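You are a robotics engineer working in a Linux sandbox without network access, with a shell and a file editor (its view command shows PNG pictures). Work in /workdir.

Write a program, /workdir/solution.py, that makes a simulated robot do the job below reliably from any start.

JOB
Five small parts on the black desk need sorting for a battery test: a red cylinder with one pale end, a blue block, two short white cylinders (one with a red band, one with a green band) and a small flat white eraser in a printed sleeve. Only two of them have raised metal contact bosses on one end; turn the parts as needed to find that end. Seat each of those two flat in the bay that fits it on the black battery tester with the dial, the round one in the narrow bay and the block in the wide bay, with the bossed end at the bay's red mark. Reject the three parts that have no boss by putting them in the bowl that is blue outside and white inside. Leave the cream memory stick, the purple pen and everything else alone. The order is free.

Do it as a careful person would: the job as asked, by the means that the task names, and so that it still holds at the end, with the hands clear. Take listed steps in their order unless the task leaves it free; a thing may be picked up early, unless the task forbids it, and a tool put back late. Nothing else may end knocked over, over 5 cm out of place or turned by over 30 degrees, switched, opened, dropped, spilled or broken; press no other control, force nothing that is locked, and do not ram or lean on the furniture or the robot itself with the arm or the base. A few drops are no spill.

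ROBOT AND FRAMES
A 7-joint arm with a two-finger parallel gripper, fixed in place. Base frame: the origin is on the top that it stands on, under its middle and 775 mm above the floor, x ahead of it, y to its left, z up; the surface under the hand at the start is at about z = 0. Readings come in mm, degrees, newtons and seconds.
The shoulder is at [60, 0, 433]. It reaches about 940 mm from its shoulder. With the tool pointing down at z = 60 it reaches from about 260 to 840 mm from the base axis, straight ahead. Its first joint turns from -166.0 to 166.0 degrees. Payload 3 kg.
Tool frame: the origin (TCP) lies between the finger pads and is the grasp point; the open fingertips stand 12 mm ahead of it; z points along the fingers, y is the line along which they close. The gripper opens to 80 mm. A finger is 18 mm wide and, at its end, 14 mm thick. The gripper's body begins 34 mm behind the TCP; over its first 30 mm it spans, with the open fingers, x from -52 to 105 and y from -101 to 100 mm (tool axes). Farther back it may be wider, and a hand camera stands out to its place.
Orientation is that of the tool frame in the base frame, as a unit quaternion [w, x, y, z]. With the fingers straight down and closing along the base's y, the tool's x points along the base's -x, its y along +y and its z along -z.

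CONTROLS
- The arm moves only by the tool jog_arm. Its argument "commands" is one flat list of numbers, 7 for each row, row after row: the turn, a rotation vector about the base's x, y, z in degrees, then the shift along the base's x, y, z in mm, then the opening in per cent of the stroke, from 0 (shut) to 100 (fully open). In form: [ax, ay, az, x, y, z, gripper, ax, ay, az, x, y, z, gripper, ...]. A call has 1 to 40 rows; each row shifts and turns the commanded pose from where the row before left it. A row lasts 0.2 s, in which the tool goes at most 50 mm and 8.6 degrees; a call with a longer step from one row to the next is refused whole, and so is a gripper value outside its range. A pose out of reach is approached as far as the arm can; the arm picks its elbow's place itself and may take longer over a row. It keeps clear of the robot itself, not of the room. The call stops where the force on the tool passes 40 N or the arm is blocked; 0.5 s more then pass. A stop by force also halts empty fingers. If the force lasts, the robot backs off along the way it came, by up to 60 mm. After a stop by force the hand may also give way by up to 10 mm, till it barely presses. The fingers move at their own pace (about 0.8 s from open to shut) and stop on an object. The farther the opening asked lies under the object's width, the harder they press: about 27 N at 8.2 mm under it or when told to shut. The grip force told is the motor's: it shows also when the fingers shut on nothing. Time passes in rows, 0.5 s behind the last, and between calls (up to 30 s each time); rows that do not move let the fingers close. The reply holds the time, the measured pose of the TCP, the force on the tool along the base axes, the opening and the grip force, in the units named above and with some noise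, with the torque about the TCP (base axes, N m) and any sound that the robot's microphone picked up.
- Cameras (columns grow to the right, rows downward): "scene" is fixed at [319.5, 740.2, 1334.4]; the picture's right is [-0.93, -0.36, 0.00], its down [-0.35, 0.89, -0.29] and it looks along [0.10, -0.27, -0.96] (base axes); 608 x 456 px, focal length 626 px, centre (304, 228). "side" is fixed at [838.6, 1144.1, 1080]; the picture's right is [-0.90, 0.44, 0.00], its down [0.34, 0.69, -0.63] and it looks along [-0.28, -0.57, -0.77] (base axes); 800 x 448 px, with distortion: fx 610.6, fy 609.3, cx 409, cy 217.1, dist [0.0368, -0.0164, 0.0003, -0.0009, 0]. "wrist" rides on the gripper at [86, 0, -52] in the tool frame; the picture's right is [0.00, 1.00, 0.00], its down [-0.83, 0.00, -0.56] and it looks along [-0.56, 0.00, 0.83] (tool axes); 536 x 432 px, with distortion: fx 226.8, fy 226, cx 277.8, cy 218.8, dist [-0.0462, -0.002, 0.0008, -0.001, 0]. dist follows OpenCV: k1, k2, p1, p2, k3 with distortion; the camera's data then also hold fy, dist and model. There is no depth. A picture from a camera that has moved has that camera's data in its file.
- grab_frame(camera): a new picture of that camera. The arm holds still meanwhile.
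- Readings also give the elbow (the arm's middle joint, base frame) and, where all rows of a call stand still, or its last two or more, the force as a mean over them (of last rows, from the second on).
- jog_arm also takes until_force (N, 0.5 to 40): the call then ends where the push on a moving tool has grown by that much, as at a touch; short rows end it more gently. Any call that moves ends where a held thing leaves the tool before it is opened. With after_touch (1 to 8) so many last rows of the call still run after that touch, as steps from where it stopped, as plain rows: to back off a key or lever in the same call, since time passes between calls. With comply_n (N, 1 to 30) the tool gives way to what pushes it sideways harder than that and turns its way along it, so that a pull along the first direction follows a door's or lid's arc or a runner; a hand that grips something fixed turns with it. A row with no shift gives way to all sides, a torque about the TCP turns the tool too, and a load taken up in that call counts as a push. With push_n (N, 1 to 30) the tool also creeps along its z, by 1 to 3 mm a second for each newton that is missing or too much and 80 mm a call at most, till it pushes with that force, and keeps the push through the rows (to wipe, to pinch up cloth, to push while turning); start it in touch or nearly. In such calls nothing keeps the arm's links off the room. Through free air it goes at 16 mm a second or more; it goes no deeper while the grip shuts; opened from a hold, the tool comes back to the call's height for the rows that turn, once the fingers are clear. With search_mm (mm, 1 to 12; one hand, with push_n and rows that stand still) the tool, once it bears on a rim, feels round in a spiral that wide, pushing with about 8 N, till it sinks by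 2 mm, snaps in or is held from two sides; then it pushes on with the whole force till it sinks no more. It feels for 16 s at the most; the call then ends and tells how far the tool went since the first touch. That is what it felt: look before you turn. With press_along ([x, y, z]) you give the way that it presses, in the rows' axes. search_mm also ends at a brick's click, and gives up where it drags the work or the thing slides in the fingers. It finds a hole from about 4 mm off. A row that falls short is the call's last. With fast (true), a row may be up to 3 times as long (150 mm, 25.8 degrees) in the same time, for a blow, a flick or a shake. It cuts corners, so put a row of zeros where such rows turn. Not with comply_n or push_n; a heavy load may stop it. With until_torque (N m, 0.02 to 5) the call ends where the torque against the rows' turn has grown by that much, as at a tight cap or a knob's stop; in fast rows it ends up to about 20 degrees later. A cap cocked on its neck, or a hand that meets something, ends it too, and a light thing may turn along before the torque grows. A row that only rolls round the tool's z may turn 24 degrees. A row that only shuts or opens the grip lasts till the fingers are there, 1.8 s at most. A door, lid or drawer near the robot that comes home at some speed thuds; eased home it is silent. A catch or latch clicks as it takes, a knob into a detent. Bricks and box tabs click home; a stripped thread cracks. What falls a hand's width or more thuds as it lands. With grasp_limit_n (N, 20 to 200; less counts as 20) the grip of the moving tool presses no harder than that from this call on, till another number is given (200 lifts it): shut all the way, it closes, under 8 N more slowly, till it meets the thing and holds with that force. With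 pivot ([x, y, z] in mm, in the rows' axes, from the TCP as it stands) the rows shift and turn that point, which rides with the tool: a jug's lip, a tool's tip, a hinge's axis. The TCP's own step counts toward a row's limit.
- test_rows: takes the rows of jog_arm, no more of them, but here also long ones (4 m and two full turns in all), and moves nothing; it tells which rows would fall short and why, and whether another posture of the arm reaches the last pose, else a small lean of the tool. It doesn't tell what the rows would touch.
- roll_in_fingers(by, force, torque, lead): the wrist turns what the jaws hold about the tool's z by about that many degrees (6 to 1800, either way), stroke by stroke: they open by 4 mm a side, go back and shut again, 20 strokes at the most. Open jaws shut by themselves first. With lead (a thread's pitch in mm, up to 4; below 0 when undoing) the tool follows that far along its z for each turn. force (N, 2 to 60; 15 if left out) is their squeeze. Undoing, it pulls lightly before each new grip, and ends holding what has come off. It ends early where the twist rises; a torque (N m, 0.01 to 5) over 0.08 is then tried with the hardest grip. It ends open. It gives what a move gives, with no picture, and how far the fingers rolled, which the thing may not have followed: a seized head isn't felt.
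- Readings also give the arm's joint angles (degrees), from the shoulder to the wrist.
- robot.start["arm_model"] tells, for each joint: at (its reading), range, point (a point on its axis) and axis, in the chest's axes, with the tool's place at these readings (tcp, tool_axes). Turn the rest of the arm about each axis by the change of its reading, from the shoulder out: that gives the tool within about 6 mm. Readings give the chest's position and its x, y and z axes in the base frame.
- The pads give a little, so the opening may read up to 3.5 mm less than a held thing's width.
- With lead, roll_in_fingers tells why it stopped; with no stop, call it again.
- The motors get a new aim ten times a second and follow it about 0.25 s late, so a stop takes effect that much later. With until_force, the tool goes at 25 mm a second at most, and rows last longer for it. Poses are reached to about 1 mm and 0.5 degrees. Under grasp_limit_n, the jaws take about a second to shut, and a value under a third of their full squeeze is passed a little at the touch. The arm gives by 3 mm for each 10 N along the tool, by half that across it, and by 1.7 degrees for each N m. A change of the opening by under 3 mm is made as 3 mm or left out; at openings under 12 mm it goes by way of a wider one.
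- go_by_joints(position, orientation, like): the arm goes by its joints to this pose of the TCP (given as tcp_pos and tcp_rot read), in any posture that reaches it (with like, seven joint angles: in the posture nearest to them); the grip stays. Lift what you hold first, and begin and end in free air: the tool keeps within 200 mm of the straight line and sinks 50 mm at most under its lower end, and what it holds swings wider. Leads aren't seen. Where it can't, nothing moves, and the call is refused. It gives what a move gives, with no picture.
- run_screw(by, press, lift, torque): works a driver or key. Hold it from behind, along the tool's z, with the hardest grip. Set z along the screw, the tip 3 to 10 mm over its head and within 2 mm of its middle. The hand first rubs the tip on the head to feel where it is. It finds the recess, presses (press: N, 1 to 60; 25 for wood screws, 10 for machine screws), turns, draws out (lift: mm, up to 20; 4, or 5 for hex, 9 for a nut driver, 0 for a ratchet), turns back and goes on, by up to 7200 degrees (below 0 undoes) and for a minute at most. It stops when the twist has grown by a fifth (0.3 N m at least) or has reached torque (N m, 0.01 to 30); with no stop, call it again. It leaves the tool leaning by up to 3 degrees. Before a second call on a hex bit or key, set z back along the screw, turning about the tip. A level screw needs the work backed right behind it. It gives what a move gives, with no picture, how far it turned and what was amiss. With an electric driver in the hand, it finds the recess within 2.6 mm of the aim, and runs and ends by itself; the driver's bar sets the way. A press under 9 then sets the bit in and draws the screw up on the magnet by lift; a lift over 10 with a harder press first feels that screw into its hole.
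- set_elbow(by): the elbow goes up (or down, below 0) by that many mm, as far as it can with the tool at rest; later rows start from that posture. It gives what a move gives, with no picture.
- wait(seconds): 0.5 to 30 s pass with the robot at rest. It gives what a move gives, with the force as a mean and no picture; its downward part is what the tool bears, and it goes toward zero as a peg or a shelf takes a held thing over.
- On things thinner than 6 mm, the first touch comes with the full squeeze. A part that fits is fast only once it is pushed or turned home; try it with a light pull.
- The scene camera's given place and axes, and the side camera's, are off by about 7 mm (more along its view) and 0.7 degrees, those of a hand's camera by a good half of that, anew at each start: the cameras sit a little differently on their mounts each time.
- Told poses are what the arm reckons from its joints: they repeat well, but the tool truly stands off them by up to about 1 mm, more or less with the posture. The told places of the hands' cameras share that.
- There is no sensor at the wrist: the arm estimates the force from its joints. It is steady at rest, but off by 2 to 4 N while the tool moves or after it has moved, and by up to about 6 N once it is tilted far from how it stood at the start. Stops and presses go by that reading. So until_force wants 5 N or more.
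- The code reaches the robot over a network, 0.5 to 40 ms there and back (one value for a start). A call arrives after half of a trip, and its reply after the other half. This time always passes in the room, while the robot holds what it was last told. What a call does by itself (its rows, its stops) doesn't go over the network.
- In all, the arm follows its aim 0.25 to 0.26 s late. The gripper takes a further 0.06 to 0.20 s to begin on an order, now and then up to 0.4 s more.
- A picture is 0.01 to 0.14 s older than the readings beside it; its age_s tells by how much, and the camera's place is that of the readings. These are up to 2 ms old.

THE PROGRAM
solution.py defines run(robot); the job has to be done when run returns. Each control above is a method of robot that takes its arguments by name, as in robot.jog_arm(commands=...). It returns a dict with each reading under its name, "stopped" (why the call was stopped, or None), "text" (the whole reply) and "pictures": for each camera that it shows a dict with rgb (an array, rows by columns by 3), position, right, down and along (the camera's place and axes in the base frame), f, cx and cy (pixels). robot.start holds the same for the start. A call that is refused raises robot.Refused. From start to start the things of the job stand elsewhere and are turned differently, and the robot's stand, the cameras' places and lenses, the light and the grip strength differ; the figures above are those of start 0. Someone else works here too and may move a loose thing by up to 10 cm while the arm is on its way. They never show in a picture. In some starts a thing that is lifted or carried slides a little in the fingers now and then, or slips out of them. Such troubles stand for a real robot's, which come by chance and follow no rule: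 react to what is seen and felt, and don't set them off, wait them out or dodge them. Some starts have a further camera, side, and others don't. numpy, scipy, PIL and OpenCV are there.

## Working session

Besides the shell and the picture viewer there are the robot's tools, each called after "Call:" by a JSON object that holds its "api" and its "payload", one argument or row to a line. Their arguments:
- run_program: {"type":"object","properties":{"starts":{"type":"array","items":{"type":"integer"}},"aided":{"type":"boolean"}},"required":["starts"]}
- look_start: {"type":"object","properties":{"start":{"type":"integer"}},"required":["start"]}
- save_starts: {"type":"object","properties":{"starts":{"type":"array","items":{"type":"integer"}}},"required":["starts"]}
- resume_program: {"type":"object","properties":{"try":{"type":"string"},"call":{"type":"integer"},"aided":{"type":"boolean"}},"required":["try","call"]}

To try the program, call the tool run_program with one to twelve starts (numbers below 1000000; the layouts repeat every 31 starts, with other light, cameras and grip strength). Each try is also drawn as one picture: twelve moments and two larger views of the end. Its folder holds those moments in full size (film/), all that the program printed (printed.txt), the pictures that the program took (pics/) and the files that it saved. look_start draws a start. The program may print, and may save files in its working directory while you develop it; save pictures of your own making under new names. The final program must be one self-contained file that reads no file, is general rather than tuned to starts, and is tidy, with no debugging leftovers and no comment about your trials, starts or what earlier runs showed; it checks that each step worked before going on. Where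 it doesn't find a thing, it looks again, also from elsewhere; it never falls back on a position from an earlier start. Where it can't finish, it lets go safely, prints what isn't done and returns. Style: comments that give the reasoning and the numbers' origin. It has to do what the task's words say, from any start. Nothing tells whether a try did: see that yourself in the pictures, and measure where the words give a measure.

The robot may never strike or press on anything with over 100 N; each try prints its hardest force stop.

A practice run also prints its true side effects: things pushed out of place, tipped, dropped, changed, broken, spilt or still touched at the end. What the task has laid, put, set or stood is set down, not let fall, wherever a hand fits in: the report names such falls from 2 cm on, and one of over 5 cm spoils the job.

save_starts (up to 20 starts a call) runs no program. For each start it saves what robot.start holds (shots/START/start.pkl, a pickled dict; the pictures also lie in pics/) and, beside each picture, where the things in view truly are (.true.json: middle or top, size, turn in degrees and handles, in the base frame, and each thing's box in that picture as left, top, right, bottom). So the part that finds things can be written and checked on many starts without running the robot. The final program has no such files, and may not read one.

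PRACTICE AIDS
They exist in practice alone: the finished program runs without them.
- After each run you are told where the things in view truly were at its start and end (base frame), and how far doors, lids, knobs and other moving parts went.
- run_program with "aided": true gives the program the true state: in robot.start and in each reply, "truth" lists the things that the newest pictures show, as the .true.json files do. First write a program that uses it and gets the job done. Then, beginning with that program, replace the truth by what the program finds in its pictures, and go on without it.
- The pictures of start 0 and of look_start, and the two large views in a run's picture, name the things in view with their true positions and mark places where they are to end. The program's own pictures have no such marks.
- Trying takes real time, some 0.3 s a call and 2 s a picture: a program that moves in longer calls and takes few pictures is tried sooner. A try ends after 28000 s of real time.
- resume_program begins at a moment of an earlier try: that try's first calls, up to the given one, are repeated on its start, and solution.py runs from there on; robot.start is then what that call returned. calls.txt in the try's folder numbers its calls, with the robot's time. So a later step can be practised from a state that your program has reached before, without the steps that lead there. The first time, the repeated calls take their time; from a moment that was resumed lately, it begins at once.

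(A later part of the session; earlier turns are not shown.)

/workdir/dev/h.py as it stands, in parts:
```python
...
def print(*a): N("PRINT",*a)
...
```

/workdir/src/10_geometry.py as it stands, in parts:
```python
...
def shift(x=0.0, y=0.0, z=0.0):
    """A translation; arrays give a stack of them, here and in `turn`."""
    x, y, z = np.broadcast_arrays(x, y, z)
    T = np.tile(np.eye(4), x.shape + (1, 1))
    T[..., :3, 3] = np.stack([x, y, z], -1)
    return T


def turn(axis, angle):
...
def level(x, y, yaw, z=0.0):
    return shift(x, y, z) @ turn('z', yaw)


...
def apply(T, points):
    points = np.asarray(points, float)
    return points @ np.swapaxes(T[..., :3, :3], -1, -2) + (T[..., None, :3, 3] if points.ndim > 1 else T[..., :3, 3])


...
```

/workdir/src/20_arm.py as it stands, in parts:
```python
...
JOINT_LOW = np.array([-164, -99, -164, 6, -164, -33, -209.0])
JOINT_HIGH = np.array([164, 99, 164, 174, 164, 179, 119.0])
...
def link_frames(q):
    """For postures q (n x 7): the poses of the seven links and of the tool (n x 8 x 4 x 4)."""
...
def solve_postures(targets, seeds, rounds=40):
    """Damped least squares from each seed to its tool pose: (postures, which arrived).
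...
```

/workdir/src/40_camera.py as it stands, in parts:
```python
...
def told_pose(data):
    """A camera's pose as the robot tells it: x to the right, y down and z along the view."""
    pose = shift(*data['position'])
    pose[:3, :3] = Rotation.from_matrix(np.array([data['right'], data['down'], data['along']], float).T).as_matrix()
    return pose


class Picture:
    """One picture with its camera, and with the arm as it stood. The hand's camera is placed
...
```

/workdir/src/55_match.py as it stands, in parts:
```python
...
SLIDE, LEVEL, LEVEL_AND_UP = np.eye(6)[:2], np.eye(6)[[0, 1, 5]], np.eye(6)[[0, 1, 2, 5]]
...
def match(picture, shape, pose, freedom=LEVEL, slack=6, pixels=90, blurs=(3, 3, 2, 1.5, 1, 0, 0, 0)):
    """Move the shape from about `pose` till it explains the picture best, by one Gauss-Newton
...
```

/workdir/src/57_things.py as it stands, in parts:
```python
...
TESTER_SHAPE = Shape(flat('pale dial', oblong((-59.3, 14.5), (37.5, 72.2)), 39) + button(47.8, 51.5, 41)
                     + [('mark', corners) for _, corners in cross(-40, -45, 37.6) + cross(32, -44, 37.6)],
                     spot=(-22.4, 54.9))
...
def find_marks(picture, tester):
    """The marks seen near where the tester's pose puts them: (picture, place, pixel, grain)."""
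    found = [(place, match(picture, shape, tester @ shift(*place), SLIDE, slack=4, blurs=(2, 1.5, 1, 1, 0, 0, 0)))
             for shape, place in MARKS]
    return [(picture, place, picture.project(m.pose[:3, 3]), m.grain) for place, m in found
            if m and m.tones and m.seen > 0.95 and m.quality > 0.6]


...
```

Call:
{"api": "run_program", "payload": {
  "starts": [130,106,112,115,116,118,119,120,123,105]
}}

```text
start 130: the program ran to its end; ended at 67 s after 38 calls; force stops 0; side effects: none; picture: runs/028_start130/film.png
truly, at the start (base frame, mm): aa cell middle [314.0, 353.0, 7.0], turned 25.0 degrees; tester cell bay top [222.0, 231.0, 37.0], turned -135.0 degrees; nine volt battery middle [354.0, 252.0, 9.0], turned 65.0 degrees; tester nine volt bay top [171.0, 180.0, 37.0], turned -135.0 degrees; cartridge fuse middle [382.0, 325.0, 5.0], turned -135.0 degrees; cereal bowl middle [417.0, 446.0, 34.0], turned -135.0 degrees; cartridge fuse middle [230.0, 340.0, 5.0], turned -115.0 degrees; eraser middle [581.0, 74.0, 4.0], turned -30.0 degrees; white charging cord middle [521.0, 247.0, 2.0]
truly, at the end (base frame, mm): aa cell middle [314.0, 353.0, 7.0], turned 25.0 degrees; tester cell bay top [222.0, 231.0, 37.0], turned -135.0 degrees; nine volt battery middle [354.0, 252.0, 9.0], turned 65.0 degrees; tester nine volt bay top [171.0, 180.0, 37.0], turned -135.0 degrees; cartridge fuse middle [382.0, 325.0, 5.0], turned -135.0 degrees; cereal bowl middle [417.0, 446.0, 34.0], turned -135.0 degrees; cartridge fuse middle [230.0, 340.0, 5.0], turned -115.0 degrees; eraser middle [581.0, 74.0, 4.0], turned -30.0 degrees; battery tester middle [212.0, 184.0, 23.0], turned -135.0 degrees; battery tester needle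 middle [266.0, 174.0, 37.0], turned to -0.0 degrees (shut 0.0, open 76.0); battery tester button middle [215.0, 113.0, 38.0], slid to -0.0 (shut 0.0, open 3.0); pen middle [441.0, 248.0, 5.0], turned -129.0 degrees; pocket camera middle [244.0, -18.0, 21.0], turned -129.0 degrees; camera record button middle [239.0, -31.0, 45.0], slid to -0.0 (shut 0.0, open 3.0); white charging cord middle [521.0, 247.0, 2.0]; memory stick middle [392.0, -42.0, 7.0], turned -115.0 degrees
truly, parts that move: middle desk drawer slides from 0 (shut) to 312 (open) mm: 0 at the start, 0 to 0 on the way, 0 at the end; interface mute button slides from 0 (shut) to 3 (open) mm: -0 at the start, -0 to -0 on the way, -0 at the end; interface phantom power button slides from 0 (shut) to 3 (open) mm: -0 at the start, -0 to -0 on the way, -0 at the end; interface line input button slides from 0 (shut) to 3 (open) mm: -0 at the start, -0 to -0 on the way, -0 at the end; battery tester button slides from 0 (shut) to 3 (open) mm: -0 at the start, -0 to -0 on the way, -0 at the end; battery tester needle turns from 0 (shut) to 76 (open) degrees: -0 at the start, -0 to -0 on the way, -0 at the end; camera record button slides from 0 (shut) to 3 (open) mm: -0 at the start, -0 to -0 on the way, -0 at the end; right desk drawer slides from 0 (shut) to 312 (open) mm: 0 at the start, 0 to 0 on the way, 0 at the end
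Giving up: the tester's marks could not be made out.
Not done: the cylinder with the red band is not known to be in the bowl.
Not done: the cylinder with the green band is not known to be in the bowl.
Not done: the eraser is not known to be in the bowl.
Not done: the red cylinder is not known to be in its bay.
Not done: the blue block is not known to be in its bay.

start 106: the program ran to its end; ended at 348 s after 145 calls; force stops 0; side effects: none; picture: runs/028_start106/film.png
truly, at the start (base frame, mm): aa cell middle [314.0, 353.0, 7.0], turned 25.0 degrees; tester cell bay top [222.0, 231.0, 37.0], turned -135.0 degrees; nine volt battery middle [354.0, 252.0, 9.0], turned 65.0 degrees; tester nine volt bay top [171.0, 180.0, 37.0], turned -135.0 degrees; cartridge fuse middle [382.0, 325.0, 5.0], turned -135.0 degrees; cereal bowl middle [417.0, 446.0, 34.0], turned -135.0 degrees; cartridge fuse middle [230.0, 340.0, 5.0], turned -115.0 degrees; eraser middle [609.0, 15.0, 4.0], turned -21.0 degrees; computer power button middle [390.0, 6.0, 239.0], slid to -0.0 (shut 0.0, open 3.0); pen middle [441.0, 248.0, 5.0], turned -129.0 degrees; sticky note middle [484.0, 118.0, 70.0], turned -135.0 degrees; sticky note middle [552.0, 185.0, 62.0], turned -135.0 degrees; white charging cord middle [521.0, 247.0, 2.0]; sticky note middle [428.0, 62.0, 69.0], turned -135.0 degrees; battery tester middle [212.0, 184.0, 23.0], turned -135.0 degrees; battery tester button middle [215.0, 113.0, 38.0], slid to -0.0 (shut 0.0, open 3.0)
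truly, at the end (base frame, mm): aa cell middle [225.0, 231.0, 46.0], turned -135.0 degrees; tester cell bay top [222.0, 231.0, 37.0], turned -135.0 degrees; nine volt battery middle [171.0, 181.0, 48.0], turned -135.0 degrees; tester nine volt bay top [171.0, 180.0, 37.0], turned -135.0 degrees; cartridge fuse middle [401.0, 464.0, 13.0], turned 128.0 degrees; cereal bowl middle [417.0, 446.0, 34.0], turned -135.0 degrees; cartridge fuse middle [442.0, 441.0, 13.0], turned -12.0 degrees; eraser middle [418.0, 450.0, 12.0], turned -165.0 degrees; pen middle [441.0, 248.0, 5.0], turned -129.0 degrees; headphones middle [624.0, 497.0, 44.0], turned 177.0 degrees; white charging cord middle [521.0, 247.0, 2.0]; battery tester middle [212.0, 184.0, 23.0], turned -135.0 degrees; middle desk drawer middle [463.0, 409.0, -89.0], slid to 0.0 (shut 0.0, open 312.0); sticky note middle [552.0, 185.0, 62.0], turned -135.0 degrees; sticky note middle [484.0, 118.0, 70.0], turned -135.0 degrees; sticky note middle [672.0, 306.0, 62.0], turned -135.0 degrees
truly, parts that move: computer power button slides from 0 (shut) to 3 (open) mm: -0 at the start, -0 to -0 on the way, -0 at the end; battery tester button slides from 0 (shut) to 3 (open) mm: -0 at the start, -0 to -0 on the way, -0 at the end; camera record button slides from 0 (shut) to 3 (open) mm: -0 at the start, -0 to -0 on the way, -0 at the end; battery tester needle turns from 0 (shut) to 76 (open) degrees: -0 at the start, -0 to -0 on the way, -0 at the end; right desk drawer slides from 0 (shut) to 312 (open) mm: 0 at the start, 0 to 0 on the way, 0 at the end; middle desk drawer slides from 0 (shut) to 312 (open) mm: 0 at the start, 0 to 0 on the way, 0 at the end; piano a sharp one key slides from 0 (shut) to 9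 (open) mm: -0 at the start, -0 to -0 on the way, -0 at the end; piano a one key slides from 0 (shut) to 9 (open) mm: -0 at the start, -0 to -0 on the way, -0 at the end

start 112: the program ran to its end; ended at 342 s after 148 calls; force stops 0; side effects: none; picture: runs/028_start112/film.png
truly, at the start (base frame, mm): aa cell middle [314.0, 353.0, 7.0], turned 25.0 degrees; tester cell bay top [222.0, 231.0, 37.0], turned -135.0 degrees; nine volt battery middle [354.0, 252.0, 9.0], turned 65.0 degrees; tester nine volt bay top [171.0, 180.0, 37.0], turned -135.0 degrees; cartridge fuse middle [382.0, 325.0, 5.0], turned -135.0 degrees; cereal bowl middle [417.0, 446.0, 34.0], turned -135.0 degrees; cartridge fuse middle [230.0, 340.0, 5.0], turned -115.0 degrees; eraser middle [487.0, 8.0, 4.0], turned -63.0 degrees; pen middle [441.0, 248.0, 5.0], turned -129.0 degrees; sticky note middle [552.0, 185.0, 62.0], turned -135.0 degrees; white charging cord middle [521.0, 247.0, 2.0]; sticky note middle [484.0, 118.0, 70.0], turned -135.0 degrees; sticky note middle [672.0, 306.0, 62.0], turned -135.0 degrees; computer power button middle [390.0, 6.0, 239.0], slid to -0.0 (shut 0.0, open 3.0); battery tester needle middle [266.0, 174.0, 37.0], turned to -0.0 degrees (shut 0.0, open 76.0); sticky note middle [428.0, 62.0, 69.0], turned -135.0 degrees
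truly, at the end (base frame, mm): aa cell middle [225.0, 232.0, 46.0], turned -135.0 degrees; tester cell bay top [222.0, 231.0, 37.0], turned -135.0 degrees; nine volt battery middle [171.0, 181.0, 48.0], turned -135.0 degrees; tester nine volt bay top [171.0, 180.0, 37.0], turned -135.0 degrees; cartridge fuse middle [425.0, 432.0, 13.0], turned -103.0 degrees; cereal bowl middle [417.0, 446.0, 34.0], turned -135.0 degrees; cartridge fuse middle [427.0, 450.0, 18.0], turned -178.0 degrees; eraser middle [403.0, 450.0, 12.0], turned -3.0 degrees; pen middle [441.0, 248.0, 5.0], turned -129.0 degrees; headphones middle [624.0, 497.0, 44.0], turned 177.0 degrees; battery tester middle [212.0, 184.0, 23.0], turned -135.0 degrees; middle desk drawer middle [463.0, 409.0, -89.0], slid to 0.0 (shut 0.0, open 312.0); white charging cord middle [521.0, 247.0, 2.0]; sticky note middle [552.0, 185.0, 62.0], turned -135.0 degrees; sticky note middle [484.0, 118.0, 70.0], turned -135.0 degrees; sticky note middle [672.0, 306.0, 62.0], turned -135.0 degrees
truly, parts that move: computer power button slides from 0 (shut) to 3 (open) mm: -0 at the start, -0 to -0 on the way, -0 at the end; battery tester needle turns from 0 (shut) to 76 (open) degrees: -0 at the start, -0 to -0 on the way, -0 at the end; middle desk drawer slides from 0 (shut) to 312 (open) mm: 0 at the start, 0 to 0 on the way, 0 at the end; battery tester button slides from 0 (shut) to 3 (open) mm: -0 at the start, -0 to -0 on the way, -0 at the end; camera record button slides from 0 (shut) to 3 (open) mm: -0 at the start, -0 to -0 on the way, -0 at the end; interface mute button slides from 0 (shut) to 3 (open) mm: -0 at the start, -0 to -0 on the way, -0 at the end; piano a sharp one key slides from 0 (shut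) to 9 (open) mm: -0 at the start, -0 to -0 on the way, -0 at the end; right desk drawer slides from 0 (shut) to 312 (open) mm: 0 at the start, 0 to 0 on the way, 0 at the end

start 115: the program ran to its end; ended at 302 s after 132 calls; force stops 0; side effects: none; picture: runs/028_start115/film.png
truly, at the start (base frame, mm): aa cell middle [353.0, -314.0, 7.0], turned -65.0 degrees; tester cell bay top [231.0, -222.0, 37.0], turned 135.0 degrees; nine volt battery middle [251.0, -354.0, 9.0], turned -25.0 degrees; tester nine volt bay top [180.0, -171.0, 37.0], turned 135.0 degrees; cartridge fuse middle [325.0, -383.0, 5.0], turned 135.0 degrees; cereal bowl middle [445.0, -417.0, 34.0], turned 135.0 degrees; cartridge fuse middle [340.0, -230.0, 5.0], turned 155.0 degrees; eraser middle [334.0, -479.0, 4.0], turned 25.0 degrees
truly, at the end (base frame, mm): aa cell middle [230.0, -221.0, 46.0], turned 134.0 degrees; tester cell bay top [231.0, -222.0, 37.0], turned 135.0 degrees; nine volt battery middle [180.0, -171.0, 48.0], turned 135.0 degrees; tester nine volt bay top [180.0, -171.0, 37.0], turned 135.0 degrees; cartridge fuse middle [436.0, -429.0, 13.0], turned 158.0 degrees; cereal bowl middle [445.0, -417.0, 34.0], turned 135.0 degrees; cartridge fuse middle [443.0, -413.0, 22.0], turned 158.0 degrees; eraser middle [427.0, -413.0, 21.0], turned 25.0 degrees; headphones middle [497.0, -624.0, 44.0], turned 87.0 degrees; pen middle [248.0, -441.0, 5.0], turned 141.0 degrees; middle desk drawer middle [408.0, -463.0, -89.0], slid to 0.0 (shut 0.0, open 312.0); white charging cord middle [246.0, -522.0, 2.0]; sticky note middle [185.0, -552.0, 62.0], turned 135.0 degrees; sticky note middle [306.0, -672.0, 62.0], turned 135.0 degrees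; battery tester middle [184.0, -212.0, 23.0], turned 135.0 degrees; sticky note middle [117.0, -484.0, 70.0], turned 135.0 degrees
truly, parts that move: computer power button slides from 0 (shut) to 3 (open) mm: -0 at the start, -0 to -0 on the way, -0 at the end; battery tester button slides from 0 (shut) to 3 (open) mm: -0 at the start, -0 to -0 on the way, -0 at the end; camera record button slides from 0 (shut) to 3 (open) mm: -0 at the start, -0 to -0 on the way, -0 at the end; right desk drawer slides from 0 (shut) to 312 (open) mm: 0 at the start, 0 to 0 on the way, 0 at the end; battery tester needle turns from 0 (shut) to 76 (open) degrees: -0 at the start, -0 to -0 on the way, -0 at the end; middle desk drawer slides from 0 (shut) to 312 (open) mm: 0 at the start, 0 to 0 on the way, 0 at the end

start 116: the program ran to its end; ended at 303 s after 140 calls; force stops 0; side effects: none; picture: runs/028_start116/film.png
truly, at the start (base frame, mm): aa cell middle [353.0, -314.0, 7.0], turned -65.0 degrees; tester cell bay top [231.0, -222.0, 37.0], turned 135.0 degrees; nine volt battery middle [251.0, -354.0, 9.0], turned -25.0 degrees; tester nine volt bay top [180.0, -171.0, 37.0], turned 135.0 degrees; cartridge fuse middle [325.0, -383.0, 5.0], turned 135.0 degrees; cereal bowl middle [445.0, -417.0, 34.0], turned 135.0 degrees; cartridge fuse middle [340.0, -230.0, 5.0], turned 155.0 degrees; eraser middle [72.0, -386.0, 4.0], turned 25.0 degrees
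truly, at the end (base frame, mm): aa cell middle [229.0, -222.0, 46.0], turned 135.0 degrees; tester cell bay top [231.0, -222.0, 37.0], turned 135.0 degrees; nine volt battery middle [180.0, -171.0, 48.0], turned 136.0 degrees; tester nine volt bay top [180.0, -171.0, 37.0], turned 135.0 degrees; cartridge fuse middle [441.0, -403.0, 13.0], turned -74.0 degrees; cereal bowl middle [445.0, -417.0, 34.0], turned 135.0 degrees; cartridge fuse middle [469.0, -425.0, 13.0], turned -17.0 degrees; eraser middle [437.0, -429.0, 12.0], turned -80.0 degrees; pen middle [248.0, -441.0, 5.0], turned 141.0 degrees; headphones middle [497.0, -624.0, 44.0], turned 87.0 degrees; white charging cord middle [246.0, -521.0, 2.0]; middle desk drawer middle [408.0, -463.0, -89.0], slid to 0.0 (shut 0.0, open 312.0); sticky note middle [185.0, -552.0, 62.0], turned 135.0 degrees; sticky note middle [306.0, -672.0, 62.0], turned 135.0 degrees; sticky note middle [117.0, -484.0, 70.0], turned 135.0 degrees; battery tester middle [184.0, -212.0, 23.0], turned 135.0 degrees
truly, parts that move: computer power button slides from 0 (shut) to 3 (open) mm: -0 at the start, -0 to -0 on the way, -0 at the end; battery tester button slides from 0 (shut) to 3 (open) mm: -0 at the start, -0 to -0 on the way, -0 at the end; camera record button slides from 0 (shut) to 3 (open) mm: -0 at the start, -0 to -0 on the way, -0 at the end; right desk drawer slides from 0 (shut) to 312 (open) mm: 0 at the start, 0 to 0 on the way, 0 at the end; battery tester needle turns from 0 (shut) to 76 (open) degrees: -0 at the start, -0 to -0 on the way, -0 at the end; middle desk drawer slides from 0 (shut) to 312 (open) mm: 0 at the start, 0 to 0 on the way, 0 at the end

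start 118: the program ran to its end; ended at 329 s after 138 calls; force stops 0; side effects: none; picture: runs/028_start118/film.png
truly, at the start (base frame, mm): aa cell middle [353.0, -314.0, 7.0], turned -65.0 degrees; tester cell bay top [231.0, -222.0, 37.0], turned 135.0 degrees; nine volt battery middle [251.0, -354.0, 9.0], turned -25.0 degrees; tester nine volt bay top [180.0, -171.0, 37.0], turned 135.0 degrees; cartridge fuse middle [325.0, -383.0, 5.0], turned 135.0 degrees; cereal bowl middle [445.0, -417.0, 34.0], turned 135.0 degrees; cartridge fuse middle [340.0, -230.0, 5.0], turned 155.0 degrees; eraser middle [93.0, -368.0, 4.0], turned -10.0 degrees
truly, at the end (base frame, mm): aa cell middle [233.0, -224.0, 46.0], turned 135.0 degrees; tester cell bay top [231.0, -222.0, 37.0], turned 135.0 degrees; nine volt battery middle [181.0, -172.0, 48.0], turned 135.0 degrees; tester nine volt bay top [180.0, -171.0, 37.0], turned 135.0 degrees; cartridge fuse middle [438.0, -428.0, 13.0], turned -140.0 degrees; cereal bowl middle [445.0, -417.0, 34.0], turned 135.0 degrees; cartridge fuse middle [446.0, -420.0, 19.0], turned -30.0 degrees; eraser middle [450.0, -403.0, 20.0], turned 99.0 degrees; pen middle [248.0, -441.0, 5.0], turned 141.0 degrees; headphones middle [497.0, -624.0, 44.0], turned 87.0 degrees; middle desk drawer middle [408.0, -463.0, -89.0], slid to 0.0 (shut 0.0, open 312.0); white charging cord middle [246.0, -521.0, 2.0]; sticky note middle [185.0, -552.0, 62.0], turned 135.0 degrees; battery tester middle [184.0, -212.0, 23.0], turned 135.0 degrees; sticky note middle [306.0, -672.0, 62.0], turned 135.0 degrees; sticky note middle [117.0, -484.0, 70.0], turned 135.0 degrees
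truly, parts that move: computer power button slides from 0 (shut) to 3 (open) mm: -0 at the start, -0 to -0 on the way, -0 at the end; battery tester button slides from 0 (shut) to 3 (open) mm: -0 at the start, -0 to -0 on the way, -0 at the end; camera record button slides from 0 (shut) to 3 (open) mm: -0 at the start, -0 to -0 on the way, -0 at the end; battery tester needle turns from 0 (shut) to 76 (open) degrees: -0 at the start, -0 to -0 on the way, -0 at the end; middle desk drawer slides from 0 (shut) to 312 (open) mm: 0 at the start, 0 to 0 on the way, 0 at the end; right desk drawer slides from 0 (shut) to 312 (open) mm: 0 at the start, 0 to 0 on the way, 0 at the end

start 119: the program ran to its end; ended at 1007 s after 353 calls; force stops 0; side effects: none; picture: runs/028_start119/film.png
truly, at the start (base frame, mm): aa cell middle [314.0, 353.0, 7.0], turned 25.0 degrees; tester cell bay top [222.0, 231.0, 37.0], turned -135.0 degrees; nine volt battery middle [354.0, 252.0, 9.0], turned 65.0 degrees; tester nine volt bay top [171.0, 180.0, 37.0], turned -135.0 degrees; cartridge fuse middle [382.0, 325.0, 5.0], turned -135.0 degrees; cereal bowl middle [417.0, 446.0, 34.0], turned -135.0 degrees; cartridge fuse middle [230.0, 340.0, 5.0], turned -115.0 degrees; eraser middle [597.0, 40.0, 4.0], turned 99.0 degrees; battery tester middle [212.0, 184.0, 23.0], turned -135.0 degrees; battery tester button middle [215.0, 113.0, 38.0], slid to -0.0 (shut 0.0, open 3.0); piano a sharp one key middle [-16.0, 658.0, 18.0], slid to -0.0 (shut 0.0, open 9.0); piano c sharp two key middle [-57.0, 651.0, 18.0], slid to -0.0 (shut 0.0, open 9.0); piano d sharp two key middle [-84.0, 646.0, 18.0], slid to -0.0 (shut 0.0, open 9.0); piano a one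 key middle [-6.0, 690.0, 6.0], slid to -0.0 (shut 0.0, open 9.0); piano b one key middle [-33.0, 692.0, 6.0], slid to -0.0 (shut 0.0, open 9.0); piano f sharp two key middle [-126.0, 639.0, 18.0], slid to -0.0 (shut 0.0, open 9.0)
truly, at the end (base frame, mm): aa cell middle [224.0, 229.0, 46.0], turned -134.0 degrees; tester cell bay top [222.0, 230.0, 37.0], turned -135.0 degrees; nine volt battery middle [171.0, 179.0, 48.0], turned -135.0 degrees; tester nine volt bay top [171.0, 179.0, 37.0], turned -135.0 degrees; cartridge fuse middle [419.0, 435.0, 13.0], turned -126.0 degrees; cereal bowl middle [417.0, 446.0, 34.0], turned -135.0 degrees; cartridge fuse middle [414.0, 468.0, 13.0], turned -81.0 degrees; eraser middle [744.0, 359.0, 522.0], turned -83.0 degrees; pen middle [441.0, 248.0, 5.0], turned -129.0 degrees; battery tester middle [212.0, 184.0, 23.0], turned -135.0 degrees; headphones middle [624.0, 497.0, 44.0], turned 177.0 degrees; middle desk drawer middle [463.0, 409.0, -89.0], slid to 0.0 (shut 0.0, open 312.0); white charging cord middle [521.0, 247.0, 2.0]
truly, parts that move: battery tester button slides from 0 (shut) to 3 (open) mm: -0 at the start, -0 to -0 on the way, -0 at the end; piano a sharp one key slides from 0 (shut) to 9 (open) mm: -0 at the start, -0 to -0 on the way, -0 at the end; piano c sharp two key slides from 0 (shut) to 9 (open) mm: -0 at the start, -0 to -0 on the way, -0 at the end; piano d sharp two key slides from 0 (shut) to 9 (open) mm: -0 at the start, -0 to -0 on the way, -0 at the end; piano a one key slides from 0 (shut) to 9 (open) mm: -0 at the start, -0 to -0 on the way, -0 at the end; piano b one key slides from 0 (shut) to 9 (open) mm: -0 at the start, -0 to -0 on the way, -0 at the end; piano f sharp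 two key slides from 0 (shut) to 9 (open) mm: -0 at the start, -0 to -0 on the way, -0 at the end; computer power button slides from 0 (shut) to 3 (open) mm: -0 at the start, -0 to -0 on the way, -0 at the end
Trouble with the eraser: it slipped out of the fingers.
Trouble with the eraser: it was not found.
Trouble with the eraser: it was not found.
Trouble with the blue block: it did not go into its bay.
Not done: the eraser is not known to be in the bowl.

start 120: the program ran to its end; ended at 307 s after 134 calls; force stops 0; side effects: none; picture: runs/028_start120/film.png
truly, at the start (base frame, mm): aa cell middle [353.0, -314.0, 7.0], turned -65.0 degrees; tester cell bay top [231.0, -222.0, 37.0], turned 135.0 degrees; nine volt battery middle [251.0, -354.0, 9.0], turned -25.0 degrees; tester nine volt bay top [180.0, -171.0, 37.0], turned 135.0 degrees; cartridge fuse middle [325.0, -383.0, 5.0], turned 135.0 degrees; cereal bowl middle [445.0, -417.0, 34.0], turned 135.0 degrees; cartridge fuse middle [340.0, -230.0, 5.0], turned 155.0 degrees; eraser middle [146.0, -371.0, 4.0], turned 59.0 degrees
truly, at the end (base frame, mm): aa cell middle [231.0, -224.0, 46.0], turned 135.0 degrees; tester cell bay top [231.0, -222.0, 37.0], turned 135.0 degrees; nine volt battery middle [181.0, -171.0, 48.0], turned 135.0 degrees; tester nine volt bay top [180.0, -171.0, 37.0], turned 135.0 degrees; cartridge fuse middle [437.0, -433.0, 13.0], turned 34.0 degrees; cereal bowl middle [445.0, -417.0, 34.0], turned 135.0 degrees; cartridge fuse middle [438.0, -398.0, 13.0], turned -85.0 degrees; eraser middle [448.0, -425.0, 15.0], turned 121.0 degrees; headphones middle [497.0, -624.0, 44.0], turned 87.0 degrees; pen middle [248.0, -441.0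, 5.0], turned 141.0 degrees; middle desk drawer middle [408.0, -463.0, -89.0], slid to 0.0 (shut 0.0, open 312.0); white charging cord middle [246.0, -521.0, 2.0]; sticky note middle [185.0, -552.0, 62.0], turned 135.0 degrees; sticky note middle [306.0, -672.0, 62.0], turned 135.0 degrees; battery tester middle [184.0, -212.0, 23.0], turned 135.0 degrees; sticky note middle [117.0, -484.0, 70.0], turned 135.0 degrees
truly, parts that move: computer power button slides from 0 (shut) to 3 (open) mm: -0 at the start, -0 to -0 on the way, -0 at the end; battery tester button slides from 0 (shut) to 3 (open) mm: -0 at the start, -0 to -0 on the way, -0 at the end; camera record button slides from 0 (shut) to 3 (open) mm: -0 at the start, -0 to -0 on the way, -0 at the end; battery tester needle turns from 0 (shut) to 76 (open) degrees: -0 at the start, -0 to -0 on the way, -0 at the end; middle desk drawer slides from 0 (shut) to 312 (open) mm: 0 at the start, 0 to 0 on the way, 0 at the end; piano a sharp one key slides from 0 (shut) to 9 (open) mm: -0 at the start, -0 to -0 on the way, -0 at the end; piano c sharp two key slides from 0 (shut) to 9 (open) mm: -0 at the start, -0 to -0 on the way, -0 at the end; right desk drawer slides from 0 (shut) to 312 (open) mm: 0 at the start, 0 to 0 on the way, 0 at the end

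start 123: the program ran to its end; ended at 349 s after 145 calls; force stops 0; side effects: none; picture: runs/028_start123/film.png
truly, at the start (base frame, mm): aa cell middle [314.0, 353.0, 7.0], turned 25.0 degrees; tester cell bay top [222.0, 231.0, 37.0], turned -135.0 degrees; nine volt battery middle [354.0, 251.0, 9.0], turned 65.0 degrees; tester nine volt bay top [171.0, 180.0, 37.0], turned -135.0 degrees; cartridge fuse middle [383.0, 325.0, 5.0], turned -135.0 degrees; cereal bowl middle [417.0, 445.0, 34.0], turned -135.0 degrees; cartridge fuse middle [230.0, 340.0, 5.0], turned -115.0 degrees; eraser middle [590.0, 67.0, 4.0], turned 102.0 degrees; piano a sharp one key middle [-16.0, 658.0, 18.0], slid to -0.0 (shut 0.0, open 9.0); battery tester middle [212.0, 184.0, 23.0], turned -135.0 degrees; piano a one key middle [-6.0, 690.0, 6.0], slid to -0.0 (shut 0.0, open 9.0); piano c sharp two key middle [-57.0, 651.0, 18.0], slid to -0.0 (shut 0.0, open 9.0); piano b one key middle [-33.0, 692.0, 6.0], slid to -0.0 (shut 0.0, open 9.0); piano d sharp two key middle [-84.0, 646.0, 18.0], slid to -0.0 (shut 0.0, open 9.0); piano c two key middle [-52.0, 687.0, 6.0], slid to -0.0 (shut 0.0, open 9.0)
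truly, at the end (base frame, mm): aa cell middle [221.0, 228.0, 46.0], turned -133.0 degrees; tester cell bay top [222.0, 231.0, 37.0], turned -135.0 degrees; nine volt battery middle [171.0, 180.0, 48.0], turned -135.0 degrees; tester nine volt bay top [171.0, 180.0, 37.0], turned -135.0 degrees; cartridge fuse middle [412.0, 431.0, 13.0], turned 170.0 degrees; cereal bowl middle [417.0, 445.0, 34.0], turned -135.0 degrees; cartridge fuse middle [406.0, 467.0, 13.0], turned -60.0 degrees; eraser middle [432.0, 447.0, 17.0], turned 177.0 degrees; pen middle [441.0, 248.0, 5.0], turned -129.0 degrees; battery tester middle [212.0, 184.0, 23.0], turned -135.0 degrees; headphones middle [624.0, 497.0, 44.0], turned 177.0 degrees; middle desk drawer middle [463.0, 408.0, -89.0], slid to 0.0 (shut 0.0, open 312.0); white charging cord middle [521.0, 246.0, 2.0]; sticky note middle [552.0, 185.0, 62.0], turned -135.0 degrees; sticky note middle [484.0, 117.0, 70.0], turned -135.0 degrees; battery tester button middle [215.0, 113.0, 38.0], slid to -0.0 (shut 0.0, open 3.0)
truly, parts that move: piano a sharp one key slides from 0 (shut) to 9 (open) mm: -0 at the start, -0 to -0 on the way, -0 at the end; piano a one key slides from 0 (shut) to 9 (open) mm: -0 at the start, -0 to -0 on the way, -0 at the end; piano c sharp two key slides from 0 (shut) to 9 (open) mm: -0 at the start, -0 to -0 on the way, -0 at the end; piano b one key slides from 0 (shut) to 9 (open) mm: -0 at the start, -0 to -0 on the way, -0 at the end; piano d sharp two key slides from 0 (shut) to 9 (open) mm: -0 at the start, -0 to -0 on the way, -0 at the end; piano c two key slides from 0 (shut) to 9 (open) mm: -0 at the start, -0 to -0 on the way, -0 at the end; middle desk drawer slides from 0 (shut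) to 312 (open) mm: 0 at the start, 0 to 0 on the way, 0 at the end; battery tester button slides from 0 (shut) to 3 (open) mm: -0 at the start, -0 to -0 on the way, -0 at the end

start 105: the program ran to its end; ended at 703 s after 274 calls; force stops 0; side effects: none; picture: runs/028_start105/film.png
truly, at the start (base frame, mm): aa cell middle [314.0, 353.0, 7.0], turned 25.0 degrees; tester cell bay top [222.0, 231.0, 37.0], turned -135.0 degrees; nine volt battery middle [354.0, 252.0, 9.0], turned 65.0 degrees; tester nine volt bay top [171.0, 180.0, 37.0], turned -135.0 degrees; cartridge fuse middle [382.0, 325.0, 5.0], turned -135.0 degrees; cereal bowl middle [417.0, 446.0, 34.0], turned -135.0 degrees; cartridge fuse middle [230.0, 340.0, 5.0], turned -115.0 degrees; eraser middle [426.0, -6.0, 4.0], turned 4.0 degrees; computer power button middle [390.0, 6.0, 239.0], slid to -0.0 (shut 0.0, open 3.0); pen middle [441.0, 248.0, 5.0], turned -129.0 degrees; sticky note middle [484.0, 118.0, 70.0], turned -135.0 degrees; sticky note middle [552.0, 185.0, 62.0], turned -135.0 degrees; white charging cord middle [521.0, 247.0, 2.0]; sticky note middle [428.0, 62.0, 69.0], turned -135.0 degrees; battery tester middle [212.0, 184.0, 23.0], turned -135.0 degrees; battery tester button middle [215.0, 113.0, 38.0], slid to -0.0 (shut 0.0, open 3.0)
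truly, at the end (base frame, mm): aa cell middle [223.0, 229.0, 46.0], turned -134.0 degrees; tester cell bay top [222.0, 231.0, 37.0], turned -135.0 degrees; nine volt battery middle [172.0, 181.0, 48.0], turned -135.0 degrees; tester nine volt bay top [171.0, 180.0, 37.0], turned -135.0 degrees; cartridge fuse middle [422.0, 446.0, 13.0], turned -61.0 degrees; cereal bowl middle [417.0, 446.0, 34.0], turned -135.0 degrees; cartridge fuse middle [408.0, 464.0, 13.0], turned 131.0 degrees; eraser middle [426.0, -6.0, 4.0], turned 4.0 degrees; pen middle [441.0, 248.0, 5.0], turned -129.0 degrees
truly, parts that move: computer power button slides from 0 (shut) to 3 (open) mm: -0 at the start, -0 to -0 on the way, -0 at the end; battery tester button slides from 0 (shut) to 3 (open) mm: -0 at the start, -0 to -0 on the way, -0 at the end; camera record button slides from 0 (shut) to 3 (open) mm: -0 at the start, -0 to -0 on the way, -0 at the end; battery tester needle turns from 0 (shut) to 76 (open) degrees: -0 at the start, -0 to -0 on the way, -0 at the end; middle desk drawer slides from 0 (shut) to 312 (open) mm: 0 at the start, 0 to 0 on the way, 0 at the end; piano a sharp one key slides from 0 (shut) to 9 (open) mm: -0 at the start, -0 to -0 on the way, -0 at the end; piano c sharp two key slides from 0 (shut) to 9 (open) mm: -0 at the start, -0 to -0 on the way, -0 at the end; piano d sharp two key slides from 0 (shut) to 9 (open) mm: -0 at the start, -0 to -0 on the way, -0 at the end
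Trouble with the eraser: the fingers came down on something.
Trouble with the eraser: it is not where it was.
Trouble with the eraser: the fingers came down on something.
Trouble with the eraser: the fingers came down on something.
Trouble with the eraser: the fingers came down on something.
Trouble with the eraser: the fingers came down on something.
Trouble with the eraser: the fingers came down on something.
Trouble with the eraser: the fingers came down on something.
Trouble with the eraser: the fingers came down on something.
Not done: the eraser is not known to be in the bowl.
```

```bash
cd /workdir/runs; ls 028_start130 028_start130/pics; cut -c1-170 028_start130/calls.txt | head -45; cat ../dev/mont.py ../dev/fake.py
```

```text
028_start130:
calls.txt
film
film.png
pics
printed.txt
solution.py

028_start130/pics:
000_scene.json
000_scene.png
000_side.json
000_side.png
000_wrist.json
000_wrist.png
009_wrist.json
009_wrist.png
010_scene.json
010_scene.png
011_side.json
011_side.png
015_wrist.json
015_wrist.png
017_wrist.json
017_wrist.png
020_wrist.json
020_wrist.png
022_wrist.json
022_wrist.png
025_wrist.json
025_wrist.png
029_wrist.json
029_wrist.png
031_wrist.json
031_wrist.png
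033_wrist.json
033_wrist.png
034_scene.json
034_scene.png
035_side.json
035_side.png
039_wrist.json
039_wrist.png
042_wrist.json
042_wrist.png
044_wrist.json
044_wrist.png
046_wrist.json
046_wrist.png
1 5.4 s jog_arm
2 9.2 s go_by_joints
3 10.3 s go_by_joints
4 11.3 s go_by_joints
5 13.2 s go_by_joints
6 15.2 s go_by_joints
7 15.2 s grab_frame
8 15.3 s grab_frame
9 15.3 s grab_frame
10 22.6 s go_by_joints
11 24.3 s go_by_joints
12 24.3 s grab_frame
13 26.4 s go_by_joints
14 26.4 s grab_frame
15 28.8 s go_by_joints
16 28.8 s grab_frame
17 31.8 s go_by_joints
18 31.8 s grab_frame
19 37.0 s go_by_joints
20 37.0 s grab_frame
21 41.5 s go_by_joints
22 44.1 s go_by_joints
23 44.1 s grab_frame
24 46.1 s go_by_joints
25 46.1 s grab_frame
26 48.8 s go_by_joints
27 48.8 s grab_frame
28 49.7 s grab_frame
29 50.7 s grab_frame
30 55.9 s go_by_joints
31 58.8 s go_by_joints
32 58.8 s grab_frame
33 62.7 s go_by_joints
34 62.7 s grab_frame
35 64.8 s go_by_joints
36 64.8 s grab_frame
37 67.2 s go_by_joints
38 67.2 s grab_frame
import sys,cv2,numpy as np
def mont(files,out,cols=3,scale=1.0,labels=None):
    ims=[cv2.imread(f) if isinstance(f,str) else f for f in files]
    ims=[cv2.resize(i,None,fx=scale,fy=scale,interpolation=cv2.INTER_CUBIC if scale>1 else cv2.INTER_AREA) for i in ims]
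    h=max(i.shape[0] for i in ims); w=max(i.shape[1] for i in ims)
    rows=(len(ims)+cols-1)//cols
    M=np.zeros((rows*h,cols*w,3),np.uint8)
    for k,i in enumerate(ims):
        r,c=divmod(k,cols); M[r*h:r*h+i.shape[0],c*w:c*w+i.shape[1]]=i
        l=labels[k] if labels else (files[k][-28:] if isinstance(files[k],str) else str(k))
        cv2.putText(M,str(l),(c*w+3,r*h+12),0,0.4,(0,255,255),1)
    cv2.imwrite(out,M)
if __name__=='__main__':
    mont(sys.argv[4:],sys.argv[1],int(sys.argv[2]),float(sys.argv[3]))
from pw import *
def fakejob(l):
    """A Job with the desk state of log entry l."""
    job=Job.__new__(Job); arm=job.arm=Arm.__new__(Arm); desk=job.desk=Desk.__new__(Desk); desk.arm=arm
    arm.rng=np.random.default_rng(1); arm.q=l['q']; arm.pose=l['tool']; arm.width=arm.asked=l['width']; arm.load=None; arm.shunned=[]
    desk.room,desk.tester,desk.bowl,desk.mount,desk.doubt=l['room'],l['tester'],l['bowl'],l['mount'],0.0
    desk.parts=[Part('the cylinder with the red band', [fuse_shape('red')], True, 1.5),Part('the cylinder with the green band', [fuse_shape('green')], True, 1.5),Part('the eraser', [eraser_shape(), eraser_shape(on_edge=True)], False, 1.75),Part('the red cylinder', [cell_shape()], True, 1.5, NARROW_BAY),Part('the blue block', [block_shape(), block_shape(on_edge=True)], False, 1.5, WIDE_BAY)]
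    desk.decoys=[stick_shape(), pen_tip_shape()]
    return job
def tp(l,name):
    t=[t for t in l['truth'] if t['name']==name][0]; return level(*t['centre'][:2],t['yaw']-(0 if name=='eraser' else 90),t['centre'][2])
```

View /workdir/runs/028_start130/film.png

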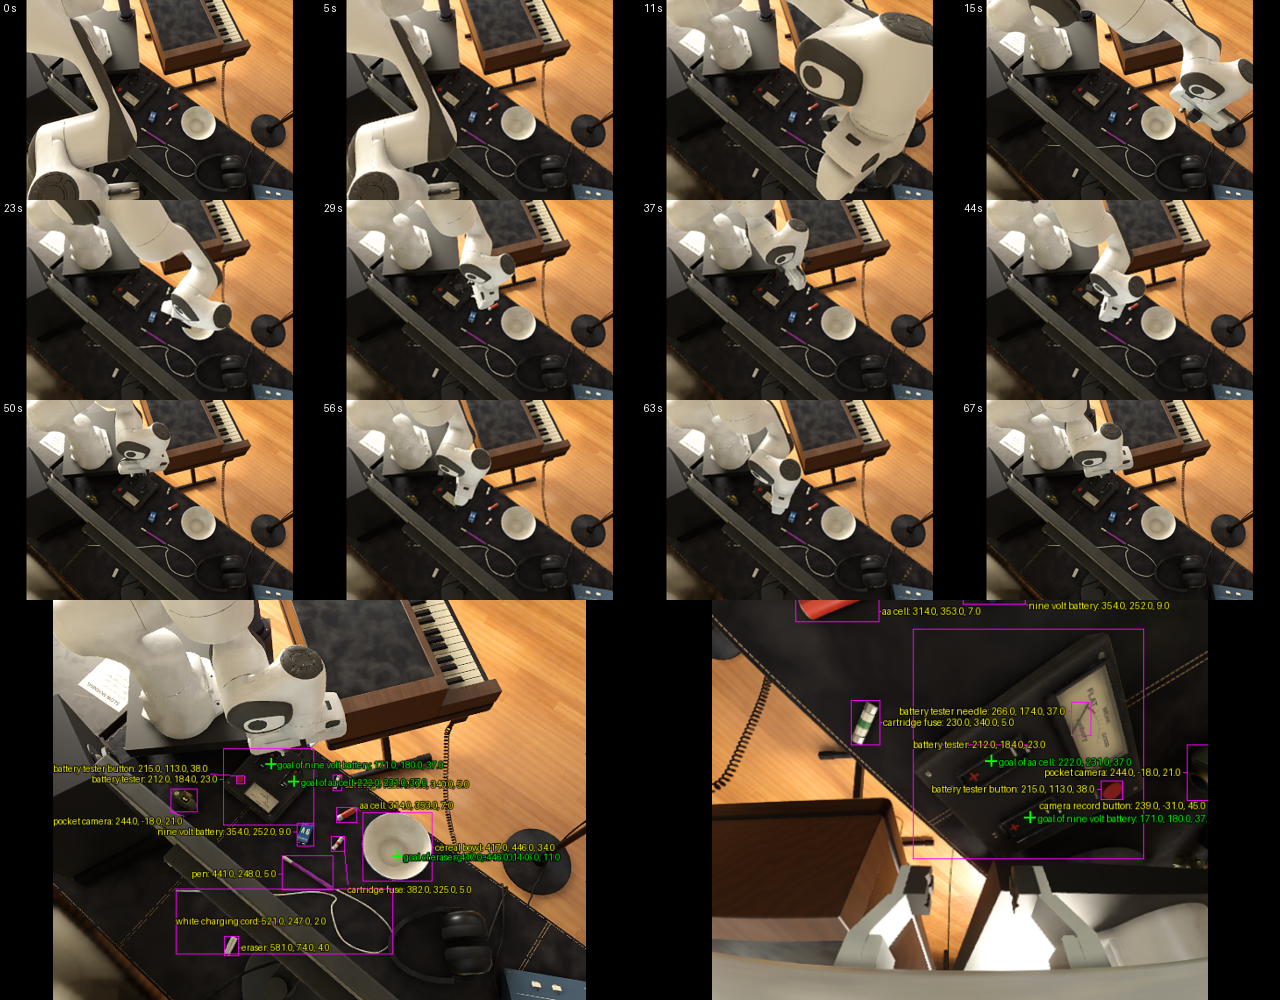

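```bash
cd /workdir/dev; cat pw.py load.py; cat ../runs/028_start130/pics/015_wrist.json; python3 mont.py o.png 4 0.6 ../runs/028_start130/pics/0{09,15,17,20,22,25,29,31}_wrist.png
```

```text
from common import *
import load,time,sys,types; exec(load.source('80'))
np.set_printoptions(suppress=True,linewidth=200,precision=2)
def getlog(run,s=None): return runlog(run,s)
def pic(l,mount=None,solids=None):
    d=dict(l['data'],rgb=cv2.imdecode(l['png'],1)); arm=types.SimpleNamespace(q=l['q'],pose=l['tool'],width=l['width'])
    p=Picture(d,arm,(l['mount'] if mount is None else mount) if l['cam']=='wrist' else None); p.hide(STAND+list(solids or [])); return p
def shot(p,sc=1,g=.7):
    im=p.rgb.copy(); im[p.hidden]=im[p.hidden]*.7+[30,0,30]; return cv2.resize(bgr(gam(im,g)),None,fx=sc,fy=sc,interpolation=cv2.INTER_CUBIC)
def draw(im,p,shape,pose,sc=1,col=(0,255,255)):
    uv=p.project(apply(pose,shape.corners)); facing=((apply(inv(pose),p.place)-shape.anchors)*shape.normals).sum(1)>0
    for (k,sl),f in zip(shape.faces,facing):
        if f:
            for x in (uv[sl]+.5)*sc-.5: cv2.circle(im,tuple(np.round(x).astype(int)),1,col,-1)
    return im
def crop(im,p,at,half,sc=1):
    c=(p.project(at)+.5)*sc-.5; return cv2.getRectSubPix(im,(2*half,2*half),tuple(map(float,c)))
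def ttester(T):
    a=[t for t in T if t['name']=='tester cell bay']; b=[t for t in T if t['name']=='tester nine volt bay']
    if not(a and b): return None
    D=turn('z',a[0]['yaw']); o=(np.array(a[0]['top'])+np.array(b[0]['top']))/2-apply(D,[-4,-26,0]); D[:2,3]=o[:2]; return D
import glob
def source(upto='99'):
    return '\n\n'.join(open(f).read() for f in sorted(glob.glob('/workdir/src/[0-9]*.py')) if f.split('/')[-1][:2]<=upto)
{"position": [280.6, 243.7, 201.7], "right": [0.0292, 0.9847, -0.1716], "down": [0.991, -0.0509, -0.1237], "along": [-0.1306, -0.1664, -0.9774], "f": 226.8, "cx": 277.8, "cy": 218.8, "fy": 226.0, "dist": [-0.0462, -0.002, 0.0008, -0.001, 0], "model": "radial", "age_s": 0.042}
```

View /workdir/dev/o.png

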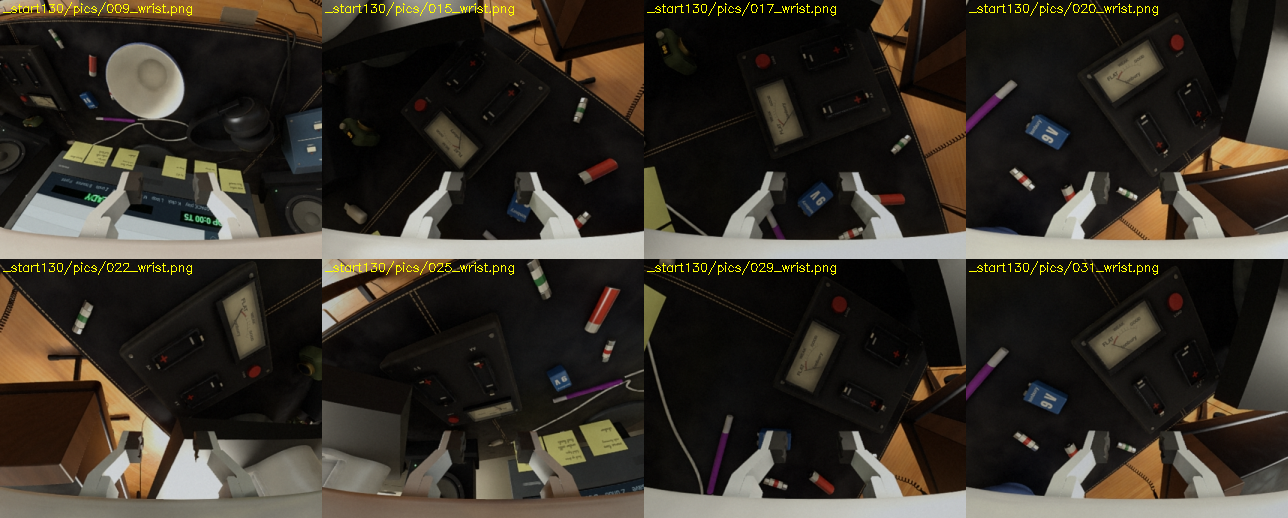

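```bash
cd /workdir/dev; cat > up.py <<'E'
from pw import *
import json,glob
MOUNT=shift(86,0,-52); MOUNT[:3,:3]=Rotation.from_matrix(np.array([[0,1,0],[-.83,0,-.56],[-.56,0,.83]]).T).as_matrix()
def upic(f,width=40):
    """picture of an unaided run (robot mask only approximate)"""
    d=json.load(open(f[:-4]+'.json')); d['rgb']=cv2.imread(f)[...,::-1]
    P=told_pose(d); tool=P@inv(MOUNT) if 'wrist' in f else shift(300,0,900)
    q,ok=solve_postures(tool,np.random.default_rng(0).uniform(JOINT_LOW,JOINT_HIGH,(60,7))); 
    i=np.flatnonzero(ok); q=q[i[np.argmax(link_frames(q[i])[:,2,2,3])]] if len(i) else np.zeros(7)
    p=Picture(d,types.SimpleNamespace(q=q,pose=tool,width=width),None); return p
TON=[]
_ht=has_tone
import pw
def ht(tone,c,g):
    r=_ht(tone,c,g); TON.append((tone,c.copy(),g.copy(),r)); return r
pw.has_tone=ht
E
cat > t11.py <<'E'
from up import *
T=level(212,184,-135)
D=turn('z',-135); D[:2,3]=(np.array([222,231,37])/2+np.array([171,180,37])/2-apply(D,[-4,-26,0]))[:2]
for f in sorted(glob.glob('../runs/028_start130/pics/*wrist.png'))[1:9]:
    p=upic(f); TON.clear()
    m=match(p,TESTER_SHAPE,D,LEVEL_AND_UP,slack=15,blurs=(4,4,3,3,2,1,1,0,0))
    print(f[-13:],m and (round(m.quality,2),m.tones),[(t,c.round(),g.round(),r) for t,c,g,r in TON if t=='pale'])
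    if m:
        TON.clear(); k=find_marks(p,m.pose); print('   ',len(k),[(t,c.round().tolist(),round(g.mean())) for t,c,g,r in TON if not r])
E
python3 t11.py
```

```text
009_wrist.png (np.float64(0.93), False) [('pale', array([92., 83., 61.]), array([13., 11.,  9.]), np.False_)]
    6 []
015_wrist.png (np.float64(0.95), False) [('pale', array([81., 72., 52.]), array([12., 10.,  8.]), np.False_)]
    7 [('pale', [3.0, 2.0, 2.0], 4)]
017_wrist.png (np.float64(0.95), False) [('pale', array([81., 72., 52.]), array([11., 10.,  8.]), np.False_)]
    6 [('pale', [10.0, 9.0, 7.0], 4)]
020_wrist.png (np.float64(0.94), True) [('pale', array([111., 101.,  77.]), array([21., 19., 16.]), np.True_)]
    7 []
022_wrist.png (np.float64(0.94), True) [('pale', array([107.,  97.,  73.]), array([21., 18., 15.]), np.True_)]
    6 [('pale', [60.0, 54.0, 40.0], 15), ('pale', [9.0, 6.0, 4.0], 10)]
025_wrist.png (np.float64(0.85), True) [('pale', array([87., 79., 60.]), array([14., 12., 10.]), np.True_)]
    4 [('pale', [13.0, 11.0, 8.0], 5)]
029_wrist.png (np.float64(0.95), False) [('pale', array([83., 74., 55.]), array([12., 10.,  9.]), np.False_)]
    5 [('pale', [17.0, 15.0, 12.0], 5)]
031_wrist.png (np.float64(0.94), True) [('pale', array([102.,  93.,  71.]), array([18., 16., 14.]), np.True_)]
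    6 []
```

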